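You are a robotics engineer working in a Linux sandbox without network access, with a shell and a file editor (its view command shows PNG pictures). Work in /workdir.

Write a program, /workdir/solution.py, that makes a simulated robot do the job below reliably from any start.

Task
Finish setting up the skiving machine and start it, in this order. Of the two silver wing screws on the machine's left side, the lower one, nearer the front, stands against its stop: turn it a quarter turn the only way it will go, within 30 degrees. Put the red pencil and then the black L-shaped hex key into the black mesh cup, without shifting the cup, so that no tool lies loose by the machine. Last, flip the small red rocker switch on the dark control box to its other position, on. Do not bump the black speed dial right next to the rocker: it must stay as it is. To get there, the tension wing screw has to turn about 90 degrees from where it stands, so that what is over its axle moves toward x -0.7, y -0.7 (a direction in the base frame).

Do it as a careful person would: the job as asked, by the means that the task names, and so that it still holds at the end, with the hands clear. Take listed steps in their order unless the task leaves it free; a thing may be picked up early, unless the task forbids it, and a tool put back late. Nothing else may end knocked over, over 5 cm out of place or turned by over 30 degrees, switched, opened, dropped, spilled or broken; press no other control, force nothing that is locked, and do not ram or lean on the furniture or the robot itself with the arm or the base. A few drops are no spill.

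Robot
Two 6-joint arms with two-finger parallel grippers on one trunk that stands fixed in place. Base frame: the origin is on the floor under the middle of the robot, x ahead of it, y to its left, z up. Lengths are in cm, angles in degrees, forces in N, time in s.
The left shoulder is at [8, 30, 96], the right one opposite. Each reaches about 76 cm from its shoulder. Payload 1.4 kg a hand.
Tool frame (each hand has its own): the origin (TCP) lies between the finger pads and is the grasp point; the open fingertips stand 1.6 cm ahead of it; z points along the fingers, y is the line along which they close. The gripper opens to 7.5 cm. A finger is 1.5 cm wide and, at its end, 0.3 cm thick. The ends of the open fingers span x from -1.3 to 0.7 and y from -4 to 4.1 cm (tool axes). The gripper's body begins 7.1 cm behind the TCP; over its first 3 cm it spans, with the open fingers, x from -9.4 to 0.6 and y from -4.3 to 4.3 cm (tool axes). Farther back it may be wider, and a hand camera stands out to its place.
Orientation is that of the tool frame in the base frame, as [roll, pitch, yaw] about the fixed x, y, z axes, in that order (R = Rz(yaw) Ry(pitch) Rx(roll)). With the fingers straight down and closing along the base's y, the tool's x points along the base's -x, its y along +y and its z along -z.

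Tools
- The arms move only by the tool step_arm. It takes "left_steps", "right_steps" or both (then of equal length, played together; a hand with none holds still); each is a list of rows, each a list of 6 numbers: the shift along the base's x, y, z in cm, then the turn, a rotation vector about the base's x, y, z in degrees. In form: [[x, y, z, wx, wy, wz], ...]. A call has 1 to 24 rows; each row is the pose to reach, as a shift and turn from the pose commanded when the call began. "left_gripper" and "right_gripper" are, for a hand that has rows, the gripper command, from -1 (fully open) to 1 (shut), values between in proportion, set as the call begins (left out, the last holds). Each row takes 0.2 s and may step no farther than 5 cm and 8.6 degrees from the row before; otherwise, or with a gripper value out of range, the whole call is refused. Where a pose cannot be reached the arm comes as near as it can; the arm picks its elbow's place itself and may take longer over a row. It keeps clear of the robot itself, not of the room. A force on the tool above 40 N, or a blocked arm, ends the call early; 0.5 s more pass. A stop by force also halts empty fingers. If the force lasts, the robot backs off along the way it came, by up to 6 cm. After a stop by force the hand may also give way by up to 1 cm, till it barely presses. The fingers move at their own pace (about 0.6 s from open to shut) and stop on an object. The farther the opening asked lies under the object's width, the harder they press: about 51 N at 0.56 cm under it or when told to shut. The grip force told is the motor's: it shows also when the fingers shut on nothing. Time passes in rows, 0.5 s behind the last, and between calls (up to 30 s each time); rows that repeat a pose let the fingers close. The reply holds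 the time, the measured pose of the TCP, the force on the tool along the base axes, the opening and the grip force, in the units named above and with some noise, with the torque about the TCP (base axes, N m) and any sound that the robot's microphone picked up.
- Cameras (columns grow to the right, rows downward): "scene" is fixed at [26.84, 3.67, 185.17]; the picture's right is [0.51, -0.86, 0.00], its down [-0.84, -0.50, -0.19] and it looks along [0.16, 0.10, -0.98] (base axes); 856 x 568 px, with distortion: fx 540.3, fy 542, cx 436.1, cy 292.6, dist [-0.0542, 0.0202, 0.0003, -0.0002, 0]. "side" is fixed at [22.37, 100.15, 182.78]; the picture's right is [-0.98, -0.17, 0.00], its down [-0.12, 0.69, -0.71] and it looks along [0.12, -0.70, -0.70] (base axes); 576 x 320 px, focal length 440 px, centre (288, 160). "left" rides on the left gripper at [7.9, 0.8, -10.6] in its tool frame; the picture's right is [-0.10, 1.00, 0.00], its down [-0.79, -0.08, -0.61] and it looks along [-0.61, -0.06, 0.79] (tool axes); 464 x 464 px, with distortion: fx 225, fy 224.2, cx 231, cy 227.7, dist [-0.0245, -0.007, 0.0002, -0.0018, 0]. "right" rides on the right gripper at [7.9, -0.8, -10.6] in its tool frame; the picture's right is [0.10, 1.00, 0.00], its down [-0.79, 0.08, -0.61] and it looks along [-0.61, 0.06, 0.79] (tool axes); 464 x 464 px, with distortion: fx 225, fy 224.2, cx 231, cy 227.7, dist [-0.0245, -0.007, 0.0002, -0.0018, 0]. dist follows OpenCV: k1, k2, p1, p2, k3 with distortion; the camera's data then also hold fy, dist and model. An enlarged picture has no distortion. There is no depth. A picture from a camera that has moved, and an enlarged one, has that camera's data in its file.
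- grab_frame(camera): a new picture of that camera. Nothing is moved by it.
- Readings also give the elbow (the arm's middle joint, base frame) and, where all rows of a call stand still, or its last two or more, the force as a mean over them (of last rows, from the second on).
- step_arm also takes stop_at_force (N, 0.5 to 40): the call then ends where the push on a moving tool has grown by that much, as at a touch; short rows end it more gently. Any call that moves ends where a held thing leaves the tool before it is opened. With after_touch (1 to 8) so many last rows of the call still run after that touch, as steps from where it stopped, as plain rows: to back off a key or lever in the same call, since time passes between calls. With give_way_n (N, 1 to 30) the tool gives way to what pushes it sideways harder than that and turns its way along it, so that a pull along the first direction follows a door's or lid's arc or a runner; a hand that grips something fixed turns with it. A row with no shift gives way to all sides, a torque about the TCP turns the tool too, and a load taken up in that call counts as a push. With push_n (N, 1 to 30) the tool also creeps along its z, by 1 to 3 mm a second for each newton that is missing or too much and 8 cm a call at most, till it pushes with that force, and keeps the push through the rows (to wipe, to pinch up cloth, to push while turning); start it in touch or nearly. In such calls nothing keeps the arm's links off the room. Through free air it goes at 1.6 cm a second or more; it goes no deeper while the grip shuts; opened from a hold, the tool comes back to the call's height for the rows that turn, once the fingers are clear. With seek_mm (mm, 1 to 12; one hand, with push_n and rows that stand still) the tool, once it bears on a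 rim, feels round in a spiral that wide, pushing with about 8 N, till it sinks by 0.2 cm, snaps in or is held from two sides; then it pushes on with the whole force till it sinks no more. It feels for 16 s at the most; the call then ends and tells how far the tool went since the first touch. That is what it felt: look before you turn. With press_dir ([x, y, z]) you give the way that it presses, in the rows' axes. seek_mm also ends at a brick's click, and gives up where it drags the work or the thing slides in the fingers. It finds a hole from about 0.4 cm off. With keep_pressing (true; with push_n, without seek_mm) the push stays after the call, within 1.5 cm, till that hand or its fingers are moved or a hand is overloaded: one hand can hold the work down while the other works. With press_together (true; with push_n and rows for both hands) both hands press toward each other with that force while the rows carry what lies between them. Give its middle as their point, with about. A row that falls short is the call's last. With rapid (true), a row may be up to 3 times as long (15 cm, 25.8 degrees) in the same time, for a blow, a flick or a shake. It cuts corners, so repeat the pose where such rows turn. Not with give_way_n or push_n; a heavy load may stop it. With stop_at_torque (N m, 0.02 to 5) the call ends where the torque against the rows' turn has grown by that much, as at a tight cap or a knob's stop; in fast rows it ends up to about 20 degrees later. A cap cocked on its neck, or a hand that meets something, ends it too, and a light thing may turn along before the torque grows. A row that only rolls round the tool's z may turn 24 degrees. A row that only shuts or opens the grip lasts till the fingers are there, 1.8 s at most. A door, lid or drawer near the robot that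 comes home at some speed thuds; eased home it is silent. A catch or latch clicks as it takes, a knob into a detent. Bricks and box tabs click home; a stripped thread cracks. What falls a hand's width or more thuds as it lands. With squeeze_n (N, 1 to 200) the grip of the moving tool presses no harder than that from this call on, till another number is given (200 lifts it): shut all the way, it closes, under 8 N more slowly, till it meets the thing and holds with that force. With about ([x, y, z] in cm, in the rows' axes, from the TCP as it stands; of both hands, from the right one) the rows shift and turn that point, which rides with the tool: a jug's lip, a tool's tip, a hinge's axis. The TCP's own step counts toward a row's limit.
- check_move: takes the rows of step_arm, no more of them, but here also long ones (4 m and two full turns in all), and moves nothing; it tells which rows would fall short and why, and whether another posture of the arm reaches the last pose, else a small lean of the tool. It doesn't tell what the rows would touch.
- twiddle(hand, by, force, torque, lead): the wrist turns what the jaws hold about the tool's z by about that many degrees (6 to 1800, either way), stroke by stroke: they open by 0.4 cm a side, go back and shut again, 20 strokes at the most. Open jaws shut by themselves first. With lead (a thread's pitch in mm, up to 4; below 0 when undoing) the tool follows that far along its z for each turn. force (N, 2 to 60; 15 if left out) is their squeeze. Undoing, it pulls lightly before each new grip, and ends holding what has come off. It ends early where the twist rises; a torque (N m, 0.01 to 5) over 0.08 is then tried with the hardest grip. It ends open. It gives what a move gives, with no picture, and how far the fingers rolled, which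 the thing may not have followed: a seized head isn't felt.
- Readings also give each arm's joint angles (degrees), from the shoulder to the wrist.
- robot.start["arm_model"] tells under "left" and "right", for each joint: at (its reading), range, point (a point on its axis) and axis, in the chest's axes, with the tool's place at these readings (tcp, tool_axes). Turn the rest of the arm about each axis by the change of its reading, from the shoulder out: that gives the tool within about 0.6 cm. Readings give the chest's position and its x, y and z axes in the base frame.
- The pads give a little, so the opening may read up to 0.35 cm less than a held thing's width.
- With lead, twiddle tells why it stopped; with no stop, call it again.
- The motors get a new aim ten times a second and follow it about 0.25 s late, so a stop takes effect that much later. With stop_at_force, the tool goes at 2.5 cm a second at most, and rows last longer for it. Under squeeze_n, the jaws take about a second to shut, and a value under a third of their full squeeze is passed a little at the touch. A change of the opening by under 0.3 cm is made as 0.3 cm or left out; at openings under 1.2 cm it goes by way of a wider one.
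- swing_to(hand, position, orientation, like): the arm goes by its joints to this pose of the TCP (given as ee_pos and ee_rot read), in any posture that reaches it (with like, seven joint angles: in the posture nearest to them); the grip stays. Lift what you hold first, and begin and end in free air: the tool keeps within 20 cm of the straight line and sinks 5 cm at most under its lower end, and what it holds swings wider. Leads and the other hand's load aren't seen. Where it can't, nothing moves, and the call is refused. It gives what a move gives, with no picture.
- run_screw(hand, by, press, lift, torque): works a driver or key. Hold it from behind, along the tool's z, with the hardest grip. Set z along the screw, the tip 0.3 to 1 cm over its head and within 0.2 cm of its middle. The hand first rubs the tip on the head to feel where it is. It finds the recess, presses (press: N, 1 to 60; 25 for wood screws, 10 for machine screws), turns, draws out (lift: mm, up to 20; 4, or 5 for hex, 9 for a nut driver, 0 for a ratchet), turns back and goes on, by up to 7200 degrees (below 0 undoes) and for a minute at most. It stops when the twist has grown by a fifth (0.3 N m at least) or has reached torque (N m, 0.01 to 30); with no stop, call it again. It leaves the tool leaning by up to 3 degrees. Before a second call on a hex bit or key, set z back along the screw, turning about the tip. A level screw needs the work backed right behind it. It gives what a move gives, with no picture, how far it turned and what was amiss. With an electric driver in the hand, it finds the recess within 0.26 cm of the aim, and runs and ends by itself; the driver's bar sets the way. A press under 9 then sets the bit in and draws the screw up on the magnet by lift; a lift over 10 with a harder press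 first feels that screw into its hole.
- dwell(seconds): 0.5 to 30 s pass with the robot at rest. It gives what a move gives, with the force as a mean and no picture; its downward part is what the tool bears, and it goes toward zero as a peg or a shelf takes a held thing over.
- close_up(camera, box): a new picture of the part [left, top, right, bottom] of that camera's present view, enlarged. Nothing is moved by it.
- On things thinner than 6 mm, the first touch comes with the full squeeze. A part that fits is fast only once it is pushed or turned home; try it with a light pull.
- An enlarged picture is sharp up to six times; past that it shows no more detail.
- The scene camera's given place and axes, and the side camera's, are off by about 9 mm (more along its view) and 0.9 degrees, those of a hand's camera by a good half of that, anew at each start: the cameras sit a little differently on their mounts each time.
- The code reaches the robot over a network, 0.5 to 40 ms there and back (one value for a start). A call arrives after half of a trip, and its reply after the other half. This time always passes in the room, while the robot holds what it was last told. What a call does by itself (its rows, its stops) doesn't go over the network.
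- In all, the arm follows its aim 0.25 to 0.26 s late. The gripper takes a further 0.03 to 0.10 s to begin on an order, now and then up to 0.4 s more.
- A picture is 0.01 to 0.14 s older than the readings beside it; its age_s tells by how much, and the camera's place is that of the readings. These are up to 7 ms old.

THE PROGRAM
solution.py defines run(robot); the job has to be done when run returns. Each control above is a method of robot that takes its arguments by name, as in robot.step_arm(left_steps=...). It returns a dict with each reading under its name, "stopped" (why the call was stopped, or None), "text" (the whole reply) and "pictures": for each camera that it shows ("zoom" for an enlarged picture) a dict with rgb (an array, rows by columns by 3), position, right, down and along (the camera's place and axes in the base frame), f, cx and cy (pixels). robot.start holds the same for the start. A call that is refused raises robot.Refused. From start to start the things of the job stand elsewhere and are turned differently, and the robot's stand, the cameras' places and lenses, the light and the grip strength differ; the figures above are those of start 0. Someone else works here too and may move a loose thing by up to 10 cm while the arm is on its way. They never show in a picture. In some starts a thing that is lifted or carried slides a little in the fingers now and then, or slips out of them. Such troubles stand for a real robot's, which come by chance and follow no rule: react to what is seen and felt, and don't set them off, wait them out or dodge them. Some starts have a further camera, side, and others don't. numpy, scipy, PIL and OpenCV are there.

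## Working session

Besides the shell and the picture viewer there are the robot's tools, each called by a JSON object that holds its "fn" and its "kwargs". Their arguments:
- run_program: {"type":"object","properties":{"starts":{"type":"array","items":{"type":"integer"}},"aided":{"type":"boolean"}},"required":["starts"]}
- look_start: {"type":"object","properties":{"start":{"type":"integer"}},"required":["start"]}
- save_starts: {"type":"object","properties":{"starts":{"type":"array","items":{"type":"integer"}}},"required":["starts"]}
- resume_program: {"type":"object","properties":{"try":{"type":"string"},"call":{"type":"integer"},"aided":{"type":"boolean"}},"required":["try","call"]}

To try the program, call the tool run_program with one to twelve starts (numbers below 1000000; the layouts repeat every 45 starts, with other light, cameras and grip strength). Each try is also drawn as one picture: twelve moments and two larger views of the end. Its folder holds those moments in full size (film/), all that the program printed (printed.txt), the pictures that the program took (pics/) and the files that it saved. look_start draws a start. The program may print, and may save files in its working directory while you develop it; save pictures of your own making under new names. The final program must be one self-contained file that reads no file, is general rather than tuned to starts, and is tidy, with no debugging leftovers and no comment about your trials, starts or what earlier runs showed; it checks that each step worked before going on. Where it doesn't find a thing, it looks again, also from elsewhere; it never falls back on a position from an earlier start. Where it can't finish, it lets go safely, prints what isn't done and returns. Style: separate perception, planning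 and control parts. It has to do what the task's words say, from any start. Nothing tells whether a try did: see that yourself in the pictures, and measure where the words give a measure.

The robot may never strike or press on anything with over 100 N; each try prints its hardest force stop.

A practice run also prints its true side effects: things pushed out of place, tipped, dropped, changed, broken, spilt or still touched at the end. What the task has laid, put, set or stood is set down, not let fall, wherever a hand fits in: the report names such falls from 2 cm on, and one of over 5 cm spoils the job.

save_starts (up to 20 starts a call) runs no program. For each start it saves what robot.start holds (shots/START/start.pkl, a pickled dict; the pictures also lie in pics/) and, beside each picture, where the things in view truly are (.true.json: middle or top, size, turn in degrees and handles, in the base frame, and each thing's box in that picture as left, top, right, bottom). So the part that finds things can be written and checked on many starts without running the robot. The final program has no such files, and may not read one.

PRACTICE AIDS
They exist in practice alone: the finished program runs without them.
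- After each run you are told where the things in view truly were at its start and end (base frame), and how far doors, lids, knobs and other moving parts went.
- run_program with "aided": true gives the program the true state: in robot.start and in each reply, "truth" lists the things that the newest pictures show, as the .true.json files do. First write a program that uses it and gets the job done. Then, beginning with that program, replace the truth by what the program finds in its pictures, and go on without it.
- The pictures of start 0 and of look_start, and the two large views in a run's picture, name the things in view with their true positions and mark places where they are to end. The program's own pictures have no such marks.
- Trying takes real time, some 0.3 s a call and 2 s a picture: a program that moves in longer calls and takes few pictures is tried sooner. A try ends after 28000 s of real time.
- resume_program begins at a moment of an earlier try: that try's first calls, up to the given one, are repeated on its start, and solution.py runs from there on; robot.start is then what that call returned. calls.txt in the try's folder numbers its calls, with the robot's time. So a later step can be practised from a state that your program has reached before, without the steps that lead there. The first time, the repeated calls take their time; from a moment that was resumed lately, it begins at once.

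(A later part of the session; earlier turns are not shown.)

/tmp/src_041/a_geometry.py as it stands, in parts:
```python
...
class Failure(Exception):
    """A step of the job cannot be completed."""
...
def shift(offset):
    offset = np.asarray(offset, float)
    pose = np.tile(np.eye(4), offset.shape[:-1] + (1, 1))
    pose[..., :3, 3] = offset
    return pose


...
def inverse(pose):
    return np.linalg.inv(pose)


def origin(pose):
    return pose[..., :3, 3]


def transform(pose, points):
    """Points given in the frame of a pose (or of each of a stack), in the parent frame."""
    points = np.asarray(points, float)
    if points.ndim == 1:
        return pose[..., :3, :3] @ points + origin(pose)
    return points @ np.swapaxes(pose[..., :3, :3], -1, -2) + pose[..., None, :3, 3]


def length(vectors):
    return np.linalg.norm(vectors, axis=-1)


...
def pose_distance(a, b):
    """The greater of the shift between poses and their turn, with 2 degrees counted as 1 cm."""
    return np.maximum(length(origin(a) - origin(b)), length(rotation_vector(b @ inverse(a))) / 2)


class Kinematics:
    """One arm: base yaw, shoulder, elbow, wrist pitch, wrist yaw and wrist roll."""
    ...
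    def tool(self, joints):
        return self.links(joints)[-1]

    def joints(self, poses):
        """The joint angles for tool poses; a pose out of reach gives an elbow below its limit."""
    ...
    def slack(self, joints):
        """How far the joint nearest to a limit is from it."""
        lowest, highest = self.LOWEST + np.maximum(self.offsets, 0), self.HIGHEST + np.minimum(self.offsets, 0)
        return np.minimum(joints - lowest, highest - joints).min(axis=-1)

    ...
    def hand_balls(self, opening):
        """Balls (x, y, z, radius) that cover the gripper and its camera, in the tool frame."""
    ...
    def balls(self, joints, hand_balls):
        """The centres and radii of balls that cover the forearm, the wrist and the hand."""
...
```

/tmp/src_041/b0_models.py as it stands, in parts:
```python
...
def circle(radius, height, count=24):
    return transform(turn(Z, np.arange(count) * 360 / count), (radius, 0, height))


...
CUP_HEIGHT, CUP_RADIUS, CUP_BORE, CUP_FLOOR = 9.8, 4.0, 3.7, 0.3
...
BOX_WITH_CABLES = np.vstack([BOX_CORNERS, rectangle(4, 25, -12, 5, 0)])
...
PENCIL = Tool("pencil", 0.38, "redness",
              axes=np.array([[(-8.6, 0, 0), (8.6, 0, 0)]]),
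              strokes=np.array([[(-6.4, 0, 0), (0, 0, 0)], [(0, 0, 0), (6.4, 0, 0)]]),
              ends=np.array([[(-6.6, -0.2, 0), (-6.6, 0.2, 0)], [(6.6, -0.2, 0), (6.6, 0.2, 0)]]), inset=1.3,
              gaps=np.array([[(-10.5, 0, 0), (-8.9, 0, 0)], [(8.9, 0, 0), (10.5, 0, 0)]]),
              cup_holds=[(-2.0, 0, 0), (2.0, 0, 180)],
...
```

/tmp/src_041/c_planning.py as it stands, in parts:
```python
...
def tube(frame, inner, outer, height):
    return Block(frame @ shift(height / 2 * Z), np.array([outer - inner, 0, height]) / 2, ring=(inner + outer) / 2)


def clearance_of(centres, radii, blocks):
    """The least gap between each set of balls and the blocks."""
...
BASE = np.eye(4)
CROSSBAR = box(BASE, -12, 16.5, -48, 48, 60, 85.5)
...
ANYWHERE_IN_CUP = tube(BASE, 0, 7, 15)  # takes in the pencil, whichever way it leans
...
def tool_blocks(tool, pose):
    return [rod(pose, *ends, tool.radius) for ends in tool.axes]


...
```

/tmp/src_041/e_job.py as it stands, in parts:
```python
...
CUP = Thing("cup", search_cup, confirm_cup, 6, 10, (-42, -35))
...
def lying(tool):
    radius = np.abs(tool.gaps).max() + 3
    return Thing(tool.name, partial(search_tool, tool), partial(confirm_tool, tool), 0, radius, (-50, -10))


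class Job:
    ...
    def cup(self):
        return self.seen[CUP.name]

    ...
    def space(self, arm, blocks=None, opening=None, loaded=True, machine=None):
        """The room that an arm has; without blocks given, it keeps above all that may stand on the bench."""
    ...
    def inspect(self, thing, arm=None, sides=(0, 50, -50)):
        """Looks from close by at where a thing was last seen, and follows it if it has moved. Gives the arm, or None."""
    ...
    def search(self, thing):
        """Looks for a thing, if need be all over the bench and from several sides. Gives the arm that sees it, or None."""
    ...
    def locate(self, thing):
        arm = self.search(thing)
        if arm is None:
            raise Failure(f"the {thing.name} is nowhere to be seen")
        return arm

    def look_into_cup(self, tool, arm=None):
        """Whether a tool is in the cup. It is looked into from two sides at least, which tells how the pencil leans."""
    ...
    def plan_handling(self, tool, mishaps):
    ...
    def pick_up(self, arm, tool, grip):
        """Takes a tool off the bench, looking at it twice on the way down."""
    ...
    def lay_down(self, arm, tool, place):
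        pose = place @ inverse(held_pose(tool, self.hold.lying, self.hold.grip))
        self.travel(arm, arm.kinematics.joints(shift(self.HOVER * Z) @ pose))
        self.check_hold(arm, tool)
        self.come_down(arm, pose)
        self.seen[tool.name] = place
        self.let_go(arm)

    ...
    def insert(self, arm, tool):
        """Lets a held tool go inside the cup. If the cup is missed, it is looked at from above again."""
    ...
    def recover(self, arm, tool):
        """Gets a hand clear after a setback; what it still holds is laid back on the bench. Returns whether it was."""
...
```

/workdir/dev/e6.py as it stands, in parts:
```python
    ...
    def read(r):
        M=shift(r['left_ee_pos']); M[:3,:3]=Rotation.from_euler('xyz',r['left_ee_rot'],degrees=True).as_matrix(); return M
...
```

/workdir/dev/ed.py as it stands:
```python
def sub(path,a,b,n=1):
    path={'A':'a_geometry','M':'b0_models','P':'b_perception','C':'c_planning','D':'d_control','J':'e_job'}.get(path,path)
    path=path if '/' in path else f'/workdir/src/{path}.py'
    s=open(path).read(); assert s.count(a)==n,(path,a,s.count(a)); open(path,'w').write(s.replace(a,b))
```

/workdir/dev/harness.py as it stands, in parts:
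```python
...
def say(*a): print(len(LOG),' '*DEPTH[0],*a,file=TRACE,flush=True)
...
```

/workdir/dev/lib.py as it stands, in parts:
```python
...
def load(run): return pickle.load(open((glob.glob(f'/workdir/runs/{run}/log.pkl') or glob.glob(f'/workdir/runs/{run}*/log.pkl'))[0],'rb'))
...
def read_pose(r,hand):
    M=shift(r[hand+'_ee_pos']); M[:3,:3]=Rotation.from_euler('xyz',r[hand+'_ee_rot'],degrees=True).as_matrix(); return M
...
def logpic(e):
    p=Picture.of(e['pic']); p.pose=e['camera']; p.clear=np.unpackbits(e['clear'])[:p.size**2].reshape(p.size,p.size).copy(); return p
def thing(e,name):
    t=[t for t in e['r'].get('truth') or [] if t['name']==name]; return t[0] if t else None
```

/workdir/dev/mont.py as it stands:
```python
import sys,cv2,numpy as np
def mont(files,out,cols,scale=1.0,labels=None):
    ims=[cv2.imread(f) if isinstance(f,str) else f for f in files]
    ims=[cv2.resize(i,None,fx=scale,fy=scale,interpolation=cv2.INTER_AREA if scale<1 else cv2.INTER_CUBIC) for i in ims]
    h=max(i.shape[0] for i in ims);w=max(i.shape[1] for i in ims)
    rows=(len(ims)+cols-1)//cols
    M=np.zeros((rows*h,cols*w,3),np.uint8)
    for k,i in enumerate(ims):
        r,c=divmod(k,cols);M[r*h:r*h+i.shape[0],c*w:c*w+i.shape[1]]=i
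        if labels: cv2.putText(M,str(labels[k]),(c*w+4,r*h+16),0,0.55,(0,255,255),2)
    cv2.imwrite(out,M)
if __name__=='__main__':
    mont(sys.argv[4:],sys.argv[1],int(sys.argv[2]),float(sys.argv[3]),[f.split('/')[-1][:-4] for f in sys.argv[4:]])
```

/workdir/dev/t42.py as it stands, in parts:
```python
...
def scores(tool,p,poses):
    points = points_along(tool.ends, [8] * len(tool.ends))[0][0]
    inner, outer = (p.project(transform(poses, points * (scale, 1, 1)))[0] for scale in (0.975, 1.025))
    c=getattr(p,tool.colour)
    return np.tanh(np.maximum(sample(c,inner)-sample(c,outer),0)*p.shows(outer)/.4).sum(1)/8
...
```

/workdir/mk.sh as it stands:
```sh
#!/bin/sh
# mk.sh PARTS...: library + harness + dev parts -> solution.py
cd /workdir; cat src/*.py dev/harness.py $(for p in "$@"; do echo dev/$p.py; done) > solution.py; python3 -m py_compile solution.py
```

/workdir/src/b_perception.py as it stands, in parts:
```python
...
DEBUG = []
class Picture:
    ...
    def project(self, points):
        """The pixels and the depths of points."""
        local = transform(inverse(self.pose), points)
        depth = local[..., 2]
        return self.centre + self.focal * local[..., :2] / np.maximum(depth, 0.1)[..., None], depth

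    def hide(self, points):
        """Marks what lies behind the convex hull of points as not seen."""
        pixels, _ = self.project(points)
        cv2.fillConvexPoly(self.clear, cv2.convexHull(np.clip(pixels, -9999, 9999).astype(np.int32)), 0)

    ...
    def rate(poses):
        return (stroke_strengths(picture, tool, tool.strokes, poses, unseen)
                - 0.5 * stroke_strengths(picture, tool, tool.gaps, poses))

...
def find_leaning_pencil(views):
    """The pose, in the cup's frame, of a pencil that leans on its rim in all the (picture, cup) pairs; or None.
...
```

```bash
cd /workdir && cat > dev/t67.py <<'EOF'
from lib import *
# empty cup: pairs of close views of the cup taken before the pencil went in
R=[]
for d in sorted(glob.glob(f'/workdir/runs/{sys.argv[1]}_start*')):
    L=pickle.load(open(d+'/log.pkl','rb')); V=[]
    for i,e in enumerate(L):
        if 'pic' in e and 'spot' in e['stack'] and 'inspect' in e['stack'] and 'cup' in e.get('seen',{}) and e.get('hold') is None:
            P,C=thing(e,'pencil'),thing(e,'pen pot')
            p=logpic(e); cup=e['seen']['cup']
            if C and length(np.array(C['centre'][:2])-origin(cup)[:2])<2.5 and length(p.project(origin(cup)+6*Z)[0]-p.size/2)<40 and p.focal>400:
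                if P and length(np.array(P['centre'][:2])-C['centre'][:2])<4: break
                V.append((p,cup))
    one=[];two=[]
    for v in V[:3]: find_leaning_pencil([v]); one.append(DEBUG[-1])
    if len(V)>1: find_leaning_pencil(V[:2]); two.append(DEBUG[-1])
    print(d[-7:],np.round(one,2),np.round(two,2),end=' | ',flush=True)
EOF
python3 dev/t67.py 041 > /tmp/a.txt & python3 dev/t67.py 039 > /tmp/b.txt; wait; cat /tmp/a.txt /tmp/b.txt; echo; sed -n '/put_away hex/,/look_into/p' runs/041_start80/trace.txt | grep -v 'spot R cup\|spot L cup' | cut -c1-175 | head -48
```

```text
start67 [0.15 0.14] [0.1] | start69 [0.2  0.12] [0.14] | start71 [0.06 0.06] [0.05] | start72 [0.06 0.06] [0.06] | start73 [0.15 0.18] [0.12] | start74 [0.03 0.04] [0.03] | start75 [0.14 0.13 0.13] [0.13] | start76 [0.12 0.13] [0.11] | start77 [0.08 0.07] [0.07] | start78 [0.31 0.32] [0.25] | start79 [0.05 0.05] [0.04] | start80 [0.07 0.06] [0.07] | start35 [0.09 0.07 0.07] [0.08] | start36 [0.12 0.12] [0.12] | start37 [0.07 0.08] [0.06] | start45 [] [] | start47 [0.11 0.08] [0.07] | start48 [0.2  0.22] [0.19] | start49 [0.07 0.05] [0.04] | start50 [0.1  0.09 0.07] [0.08] | start51 [0.07 0.07] [0.07] | start52 [0.07 0.07] [0.07] | start53 [0.19 0.19 0.22] [0.16] | start54 [0.14 0.15] [0.14] | 
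158  > put_away hex key
162   spot L hex key = <[23.2 -3.8 78.2] -40> (0.96 0.98) T[25.3, -2.5, 78.2] -42.0 0 [78.0, 78.5]
166   spot R hex key = <[23.1 -2.7 78.2] -41> (0.99) T[25.3, -2.5, 78.2] -42.0 0 [78.0, 78.5]
168   plan_handling hex key = (L [  4.6   2.4 -90.    0.    0.    0. ] <[31.9  5.2 78.2] 140> 4.36) 
168   > pick_up L hex key [  4.6   2.4 -90.    0.    0.    0. ]
172    spot L hex key = <[22.7 -3.7 78.2] -41> (0.99) T[25.3, -2.5, 78.2] -42.0 0 [78.0, 78.5]
176    spot L hex key = <[ 23.4 -13.   78.2] -37> (0.24 0.95 0.93) T[25.6, -11.7, 78.2] -38.0 0 [78.0, 78.5]
176    !! pick_up the hex key is not where it was
176   setback the hex key is not where it was
176   > recover L hex key
184   spot R hex key = <[ 23.7 -12.2  78.2] -37> (0.99) T[25.6, -11.7, 78.2] -38.0 0 [78.0, 78.5]
186   plan_handling hex key = (R [  2.2   0.    0.  -10.    0.    0. ] <[37.2 -3.8 78.2] 130> 4.59) 
186   > pick_up R hex key [  2.2   0.    0.  -10.    0.    0. ]
190    spot R hex key = <[ 22.5 -11.8  78.2] -38> (0.84) T[25.6, -11.7, 78.2] -38.0 0 [78.0, 78.5]
193    spot R hex key = None (0.72 0.38) T[25.6, -11.7, 78.2] -38.0 0 [78.0, 78.5]
193    !! pick_up the hex key is not where it was
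193   setback the hex key is not where it was
193   > recover R hex key
199   spot R hex key = <[ 23.5 -12.2  78.2] -38> (0.99) T[25.6, -11.7, 78.2] -38.0 0 [78.0, 78.5]
201   plan_handling hex key = (R [  2.2   0.    0.  -10.    0.    0. ] <[33.9  4.5 78.2] 132> 4.52) 
201   > pick_up R hex key [  2.2   0.    0.  -10.    0.    0. ]
204    spot R hex key = <[ 22.5 -11.9  78.2] -39> (0.83) T[25.6, -11.7, 78.2] -38.0 0 [78.0, 78.5]
207    spot R hex key = None (0.73 0.39) T[25.6, -11.7, 78.2] -38.0 0 [78.0, 78.5]
207    !! pick_up the hex key is not where it was
207   setback the hex key is not where it was
207   > recover R hex key
214   spot R hex key = <[ 23.6 -12.3  78.2] -38> (0.99) T[25.6, -11.7, 78.2] -38.0 0 [78.0, 78.5]
216   plan_handling hex key = (R [  0.   0.   0. -10.   0.   0.] <[39.2 -5.6 78.2] -44> 4.63) 
216   > pick_up R hex key [  0.   0.   0. -10.   0.   0.]
219    spot R hex key = <[ 22.8 -12.1  78.2] -38> (0.86) T[25.6, -11.7, 78.2] -38.0 0 [78.0, 78.5]
221    spot R hex key = <[ 22.6 -11.6  78.2] -39> (0.83) T[25.6, -11.7, 78.2] -38.0 0 [78.0, 78.5]
221    !! pick_up the right hand has no room at the hex key
221   setback the right hand has no room at the hex key
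221   > recover R hex key
227   spot R hex key = <[ 23.6 -12.   78.2] -37> (0.99) T[25.6, -11.7, 78.2] -38.0 0 [78.0, 78.5]
229   plan_handling hex key = (R [  0.   0.   0. -10.   0.   0.] <[35.7 -0.8 78.2] 130> 4.44) 
229   > pick_up R hex key [  0.   0.   0. -10.   0.   0.]
232    spot R hex key = <[ 22.8 -12.1  78.2] -37> (0.86) T[25.6, -11.7, 78.2] -38.0 0 [78.0, 78.5]
234    spot R hex key = <[ 22.7 -11.7  78.2] -38> (0.81) T[25.6, -11.7, 78.2] -38.0 0 [78.0, 78.5]
237     STOP right hand out of reach, approached as far as the arm can: row 5 (row 5: the arm would meet the robot's body; short by 0.4 cm and 0.0 degrees) <[ 22.9 -11.9  81.3
238     STOP right hand out of reach, approached as far as the arm can: row 3 (row 3: the arm would meet the robot's body; short by 0.5 cm and 0.0 degrees) <[ 22.9 -11.9  81.3
239     STOP right hand out of reach, approached as far as the arm can: row 3 (row 3: the arm would meet the robot's body; short by 0.6 cm and 0.0 degrees) <[ 22.9 -11.9  81.3
240     STOP right hand out of reach, approached as far as the arm can: row 3 (row 3: the arm would meet the robot's body; short by 0.6 cm and 0.0 degrees) <[ 22.9 -11.9  81.2
240    come_down R <[ 22.9 -11.9  79.5] -38> = None <[ 22.9 -11.9  81.2] -38> aim-[-0.4 -0.1  0. ] w3.23 F[-0.8  0.1  1.4]
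241    STOP right hand out of reach, approached as far as the arm can: row 1 (row 1: the arm would meet the robot's body; short by 0.7 cm and 0.0 degrees) <[ 22.8 -11.9  81. ]
242     !! measure_load the hex key is not between the fingers
242    !! pick_up the hex key is not between the fingers
242   setback the hex key is not between the fingers
```

```bash
cd /workdir && cat > dev/t68.py <<'EOF'
from lib import *
for d in sorted(glob.glob('/workdir/runs/0[2-4]*_start*')):
    try:
        if "robot's body" not in open(d+'/trace.txt').read(): continue
    except Exception: continue
    L=pickle.load(open(d+'/log.pkl','rb')); last=-9
    for i,e in enumerate(L):
        if e['kind']=='step_arm' and "would meet the robot's body" in e['r']['text']:
            if i-last>4:
                hand='left' if 'left_steps' in e['kw'] else 'right'; K=Kinematics(hand); T=read_pose(e['r'],hand)
                c,r=K.balls(K.joints(T),K.hand_balls(e['r'][hand+'_grip_width']))
                g=np.array([clearance_of(c[k:k+1],r[k:k+1],[CROSSBAR]) for k in range(len(r))]); k=g.argmin()
                print(d[-11:],i,hand,e['stack'][-5:-3],origin(T).round(1),'gap',g[k].round(2),'ball',c[k].round(1),r[k],'tool',transform(inverse(T),c[k]).round(1))
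            last=i
EOF
python3 dev/t68.py
```

```text
/030_start7 178 left ['feel', 'move_by'] [23.8 -1.2 80.2] gap 0.73 ball [16.4 -1.1 87.7] 1.45 tool [-8.3 -2.7 -5.8]
/030_start7 198 left ['feel', 'move_by'] [23.8 -1.6 80.1] gap 0.61 ball [16.5 -1.1 87.6] 1.45 tool [-8.3 -2.7 -5.8]
039_start49 185 left ['move_by', 'follow'] [24.5 -1.1 80.3] gap 0.26 ball [16.6 -1.1 87.2] 1.45 tool [-8.3 -2.7 -5.8]
039_start49 208 left ['move_by', 'follow'] [24.5 -1.5 80.4] gap 0.33 ball [16.6 -1.6 87.3] 1.45 tool [-8.3 -2.7 -5.8]
039_start49 215 left ['move_by', 'follow'] [24.3 -1.4 80.2] gap 0.13 ball [16.9 -2.8 87. ] 1.45 tool [-8.3 -1.3 -5.8]
041_start80 236 right ['move_by', 'follow'] [ 23.  -11.5  80.8] gap 1.01 ball [ 17.8 -11.   87.6] 1.45 tool [-5.7  2.7 -5.8]
```

```bash
cd /workdir && python3 - <<'EOF'
import sys; sys.path.insert(0,'/workdir/dev')
from ed import sub
sub('P','if scores.max() > 0.55 else None','if scores.max() > 0.5 else None')
sub('M','''CUP_MOUTH = closed''','''CUP_WITH_PENCIL = np.vstack([circle(CUP_RADIUS + 0.5, 0.0), circle(8.5, 17.0)])
CUP_MOUTH = closed''')
# planning: room at the crossbar
sub('C','''    def clearance(self, joints):
        """The robot keeps off its crossbar by what the motors read, so that is allowed for as well."""
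        true, as_read = (self.kinematics.balls(each, self.hand_balls) for each in (joints, joints - self.kinematics.offsets))
        return np.minimum(clearance_of(*true, self.blocks), clearance_of(*as_read, [CROSSBAR]))
''','''    def crossbar_room(self, joints):
        """The gap to the crossbar by what the motors read, which is what the robot keeps off it by."""
        return clearance_of(*self.kinematics.balls(joints - self.kinematics.offsets, self.hand_balls), [CROSSBAR])

    def clearance(self, joints):
        room = clearance_of(*self.kinematics.balls(joints, self.hand_balls), self.blocks)
        return np.minimum(room, self.crossbar_room(joints))
''')
sub('C','''    _, slack, clearance = space.rate(np.array([shift(height * Z) @ poses for height in (1.4, 3.2, 6, 10)]))
    costs = (np.maximum(1 - slack.min(axis=0) / 15, 0) ** 2 + np.maximum(2.5 - clearance[1:].min(axis=0), 0) ** 2
             + (grips[..., 4] / 25) ** 2 + (grips[..., 5] / 9) ** 2)
''','''    joints, slack, clearance = space.rate(np.array([shift(height * Z) @ poses for height in (1.4, 3.2, 6, 10)]))
    costs = (np.maximum(1 - slack.min(axis=0) / 15, 0) ** 2 + np.maximum(2.5 - clearance[1:].min(axis=0), 0) ** 2
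             + np.maximum(2.2 - space.crossbar_room(joints[0]), 0) ** 2
             + (grips[..., 4] / 25) ** 2 + (grips[..., 5] / 9) ** 2)
''')
sub('C','''Handling = namedtuple("Handling", "hand grip lay cost")
''','''Handling = namedtuple("Handling", "hand grip lay cost")
Mishap = namedtuple("Mishap", "hand grip lying")
''')
sub('C','''    rates the way into the cup. A hold that is among the mishaps (hand, grip) more
    than once is shunned.
    """
    def picking_costs(hand, grips):
        repeats = sum((grips[:, :3] == grip[:3]).all(axis=1) for other, grip in mishaps if other is hand)
''','''    rates the way into the cup. A hold is shunned if it is among the mishaps more
    than once with the tool lying as it does now.
    """
    def picking_costs(hand, grips):
        repeats = sum((grips[:, :3] == mishap.grip[:3]).all(axis=1) for mishap in mishaps
                      if mishap.hand is hand and pose_distance(mishap.lying, lying) < 4)
''')
sub('C','''ANYWHERE_IN_CUP = tube(BASE, 0, 7, 15)''','''ANYWHERE_IN_CUP = tube(BASE, 0, 7, 16)''')
# job
sub('J','''        self.looked_into = None  # where the cup stood when that was seen
''','''        self.looked_into = None  # where the cup stood when the pencil was made out in it
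''')
sub('J','''                picture.hide(transform(self.control_box, BOX_WITH_CABLES))
''','''                picture.hide(transform(self.control_box, BOX_WITH_CABLES))
            elif thing.name == PENCIL.name and self.in_cup:
                picture.hide(transform(self.cup, CUP_WITH_PENCIL))
''')
sub('J','''    def inspect(self, thing, arm=None, sides=(0, 50, -50)):''','''    def inspect(self, thing, arm=None, sides=(0, 50, -50), dip=62):''')
sub('J','''+ sides[0], 62, 24):''','''+ sides[0], dip, 24):''')
sub('J','''        for side in (-35, 35, 95, -95, 0, 150):
            looker = self.inspect(CUP, arm, [side])
''','''        for side, dip in ((-35, 62), (35, 62), (0, 90), (95, 70), (-95, 70), (180, 75), (0, 62)):
            looker = self.inspect(CUP, arm, [side], dip)
''')
sub('J','''        self.in_cup, self.looked_into = [] if leaning is None else tool_blocks(PENCIL, leaning), self.cup
        return is_seen
''','''        if leaning is not None:
            self.in_cup, self.looked_into = tool_blocks(PENCIL, leaning), self.cup
        else:
            self.in_cup, self.looked_into = [ANYWHERE_IN_CUP], None
        return is_seen
''')
sub('J','''            if self.in_cup and pose_distance(self.looked_into, self.cup) > 2:
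''','''            if self.in_cup and (self.looked_into is None or pose_distance(self.looked_into, self.cup) > 2):
''')
sub('J','''        was_let_go, mishaps = False, []
        for _ in range(10):
            if not self.search(lying(tool)):
                if was_let_go:
                    return
                raise Failure(f"the {tool.name} is nowhere to be seen")
            self.locate(CUP)
            arm, grip, place, cost = self.plan_handling(tool, mishaps)
            if cost == np.inf:
                raise Failure(f"neither hand can take the {tool.name} to the cup")
            was_let_go = is_lifted = False
            try:
                self.pick_up(arm, tool, grip)
                if place is not None:
                    self.lay_down(arm, tool, place)
                    continue
                is_lifted = True
                self.insert(arm, tool)
                was_let_go = True
            except Setback as setback:
                say("setback", setback)
                mishaps.append((arm, grip))
                if self.recover(arm, tool) or not is_lifted:
                    continue
            if self.look_into_cup(tool):
                return
''','''        went_in, mishaps = False, []
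        for _ in range(16):
            if not self.search(lying(tool)):
                if went_in:
                    return
                raise Failure(f"the {tool.name} is nowhere to be seen")
            self.locate(CUP)
            if tool is PENCIL:
                self.in_cup = []
            else:
                self.look_into_cup(PENCIL)
            arm, grip, place, cost = self.plan_handling(tool, mishaps)
            if cost == np.inf:
                raise Failure(f"neither hand can take the {tool.name} to the cup")
            attempt, self.hold, is_lifted = Mishap(arm, grip, self.seen[tool.name]), None, False
            try:
                self.pick_up(arm, tool, grip)
                went_in = False
                if place is not None:
                    self.lay_down(arm, tool, place)
                    continue
                is_lifted = True
                self.insert(arm, tool)
                went_in = True
            except Setback as setback:
                say("setback", setback)
                mishaps += [attempt] * (1 if self.hold else 2)  # a slip comes by chance; failing to get there does not
                is_over_cup = length((origin(arm.pose) - origin(self.cup))[:2]) < CUP_RADIUS + 1
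                if self.recover(arm, tool) or not is_lifted:
                    continue
                went_in = is_over_cup
            if self.look_into_cup(tool):
                return
''')
sub('J','''        if not self.in_cup and self.search(lying(PENCIL)):''','''        if self.looked_into is None and self.search(lying(PENCIL)):''')
EOF
grep -n "self.hold" src/e_job.py | head -30; ./mk.sh none && echo ok
```

```text
39:        self.hold = None  # how the tool in hand was taken
381:        self.hold = Hold(grip, self.seen[tool.name], None, 0)
382:        arm.load = tool_balls(tool, held_pose(tool, self.hold.lying, grip))
391:        if not self.holds(arm, tool):
400:        planned, slide = held_pose(tool, self.hold.lying, self.hold.grip), self.hold.slide
405:        self.hold = self.hold._replace(slide=slide, sag=self.hold.sag if sag is None else max(sag, 0))
406:        before, arm.load = arm.load, tool_balls(tool, sagged(held, self.hold.sag))
419:        pose = place @ inverse(held_pose(tool, self.hold.lying, self.hold.grip))
428:        blocks, grip, taken_at = self.standing_things(), self.hold.grip, self.hold.lying
487:            if not self.holds(arm, tool):
511:            attempt, self.hold, is_lifted = Mishap(arm, grip, self.seen[tool.name]), None, False
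523:                mishaps += [attempt] * (1 if self.hold else 2)  # a slip comes by chance; failing to get there does not
ok
```

```bash
cd /workdir && python3 - <<'EOF'
import sys; sys.path.insert(0,'/workdir/dev')
from ed import sub
sub('M','''CUP_WITH_PENCIL = np.vstack([circle(CUP_RADIUS + 0.5, 0.0), circle(8.5, 17.0)])
''','')
sub('J','''            elif thing.name == PENCIL.name and self.in_cup:
                picture.hide(transform(self.cup, CUP_WITH_PENCIL))
''','')
EOF
./mk.sh none && echo ok
cat > dev/res.py <<'EOF'
import glob,re,sys
for d in sorted(glob.glob(f'/workdir/runs/{sys.argv[1]}_start*')):
    T=open(d+'/trace.txt').read().splitlines()
    ev=[re.sub(r' +',' ',l)[:int(sys.argv[2]) if len(sys.argv)>2 else 90] for l in T if re.search(r'STOP|setback|no face|look_into_cup.*= False|lower_into.*= False|thud|rocker = (None|-9)|!! (lay|recover|put|press|rat)',l)]
    print('==',d.split('/')[-1],T[-1].split('END')[-1],'wings',sum('look_at_wings' in l for l in T),'picks',sum('> pick_up' in l for l in T),'misses',sum('= None (' in l for l in T),'press',[re.search(r'press (\d+)',l)[1] for l in T if re.search(r' press \d+ = True',l)])
    for l in ev: print('   ',l)
EOF
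```

```text
ok
```

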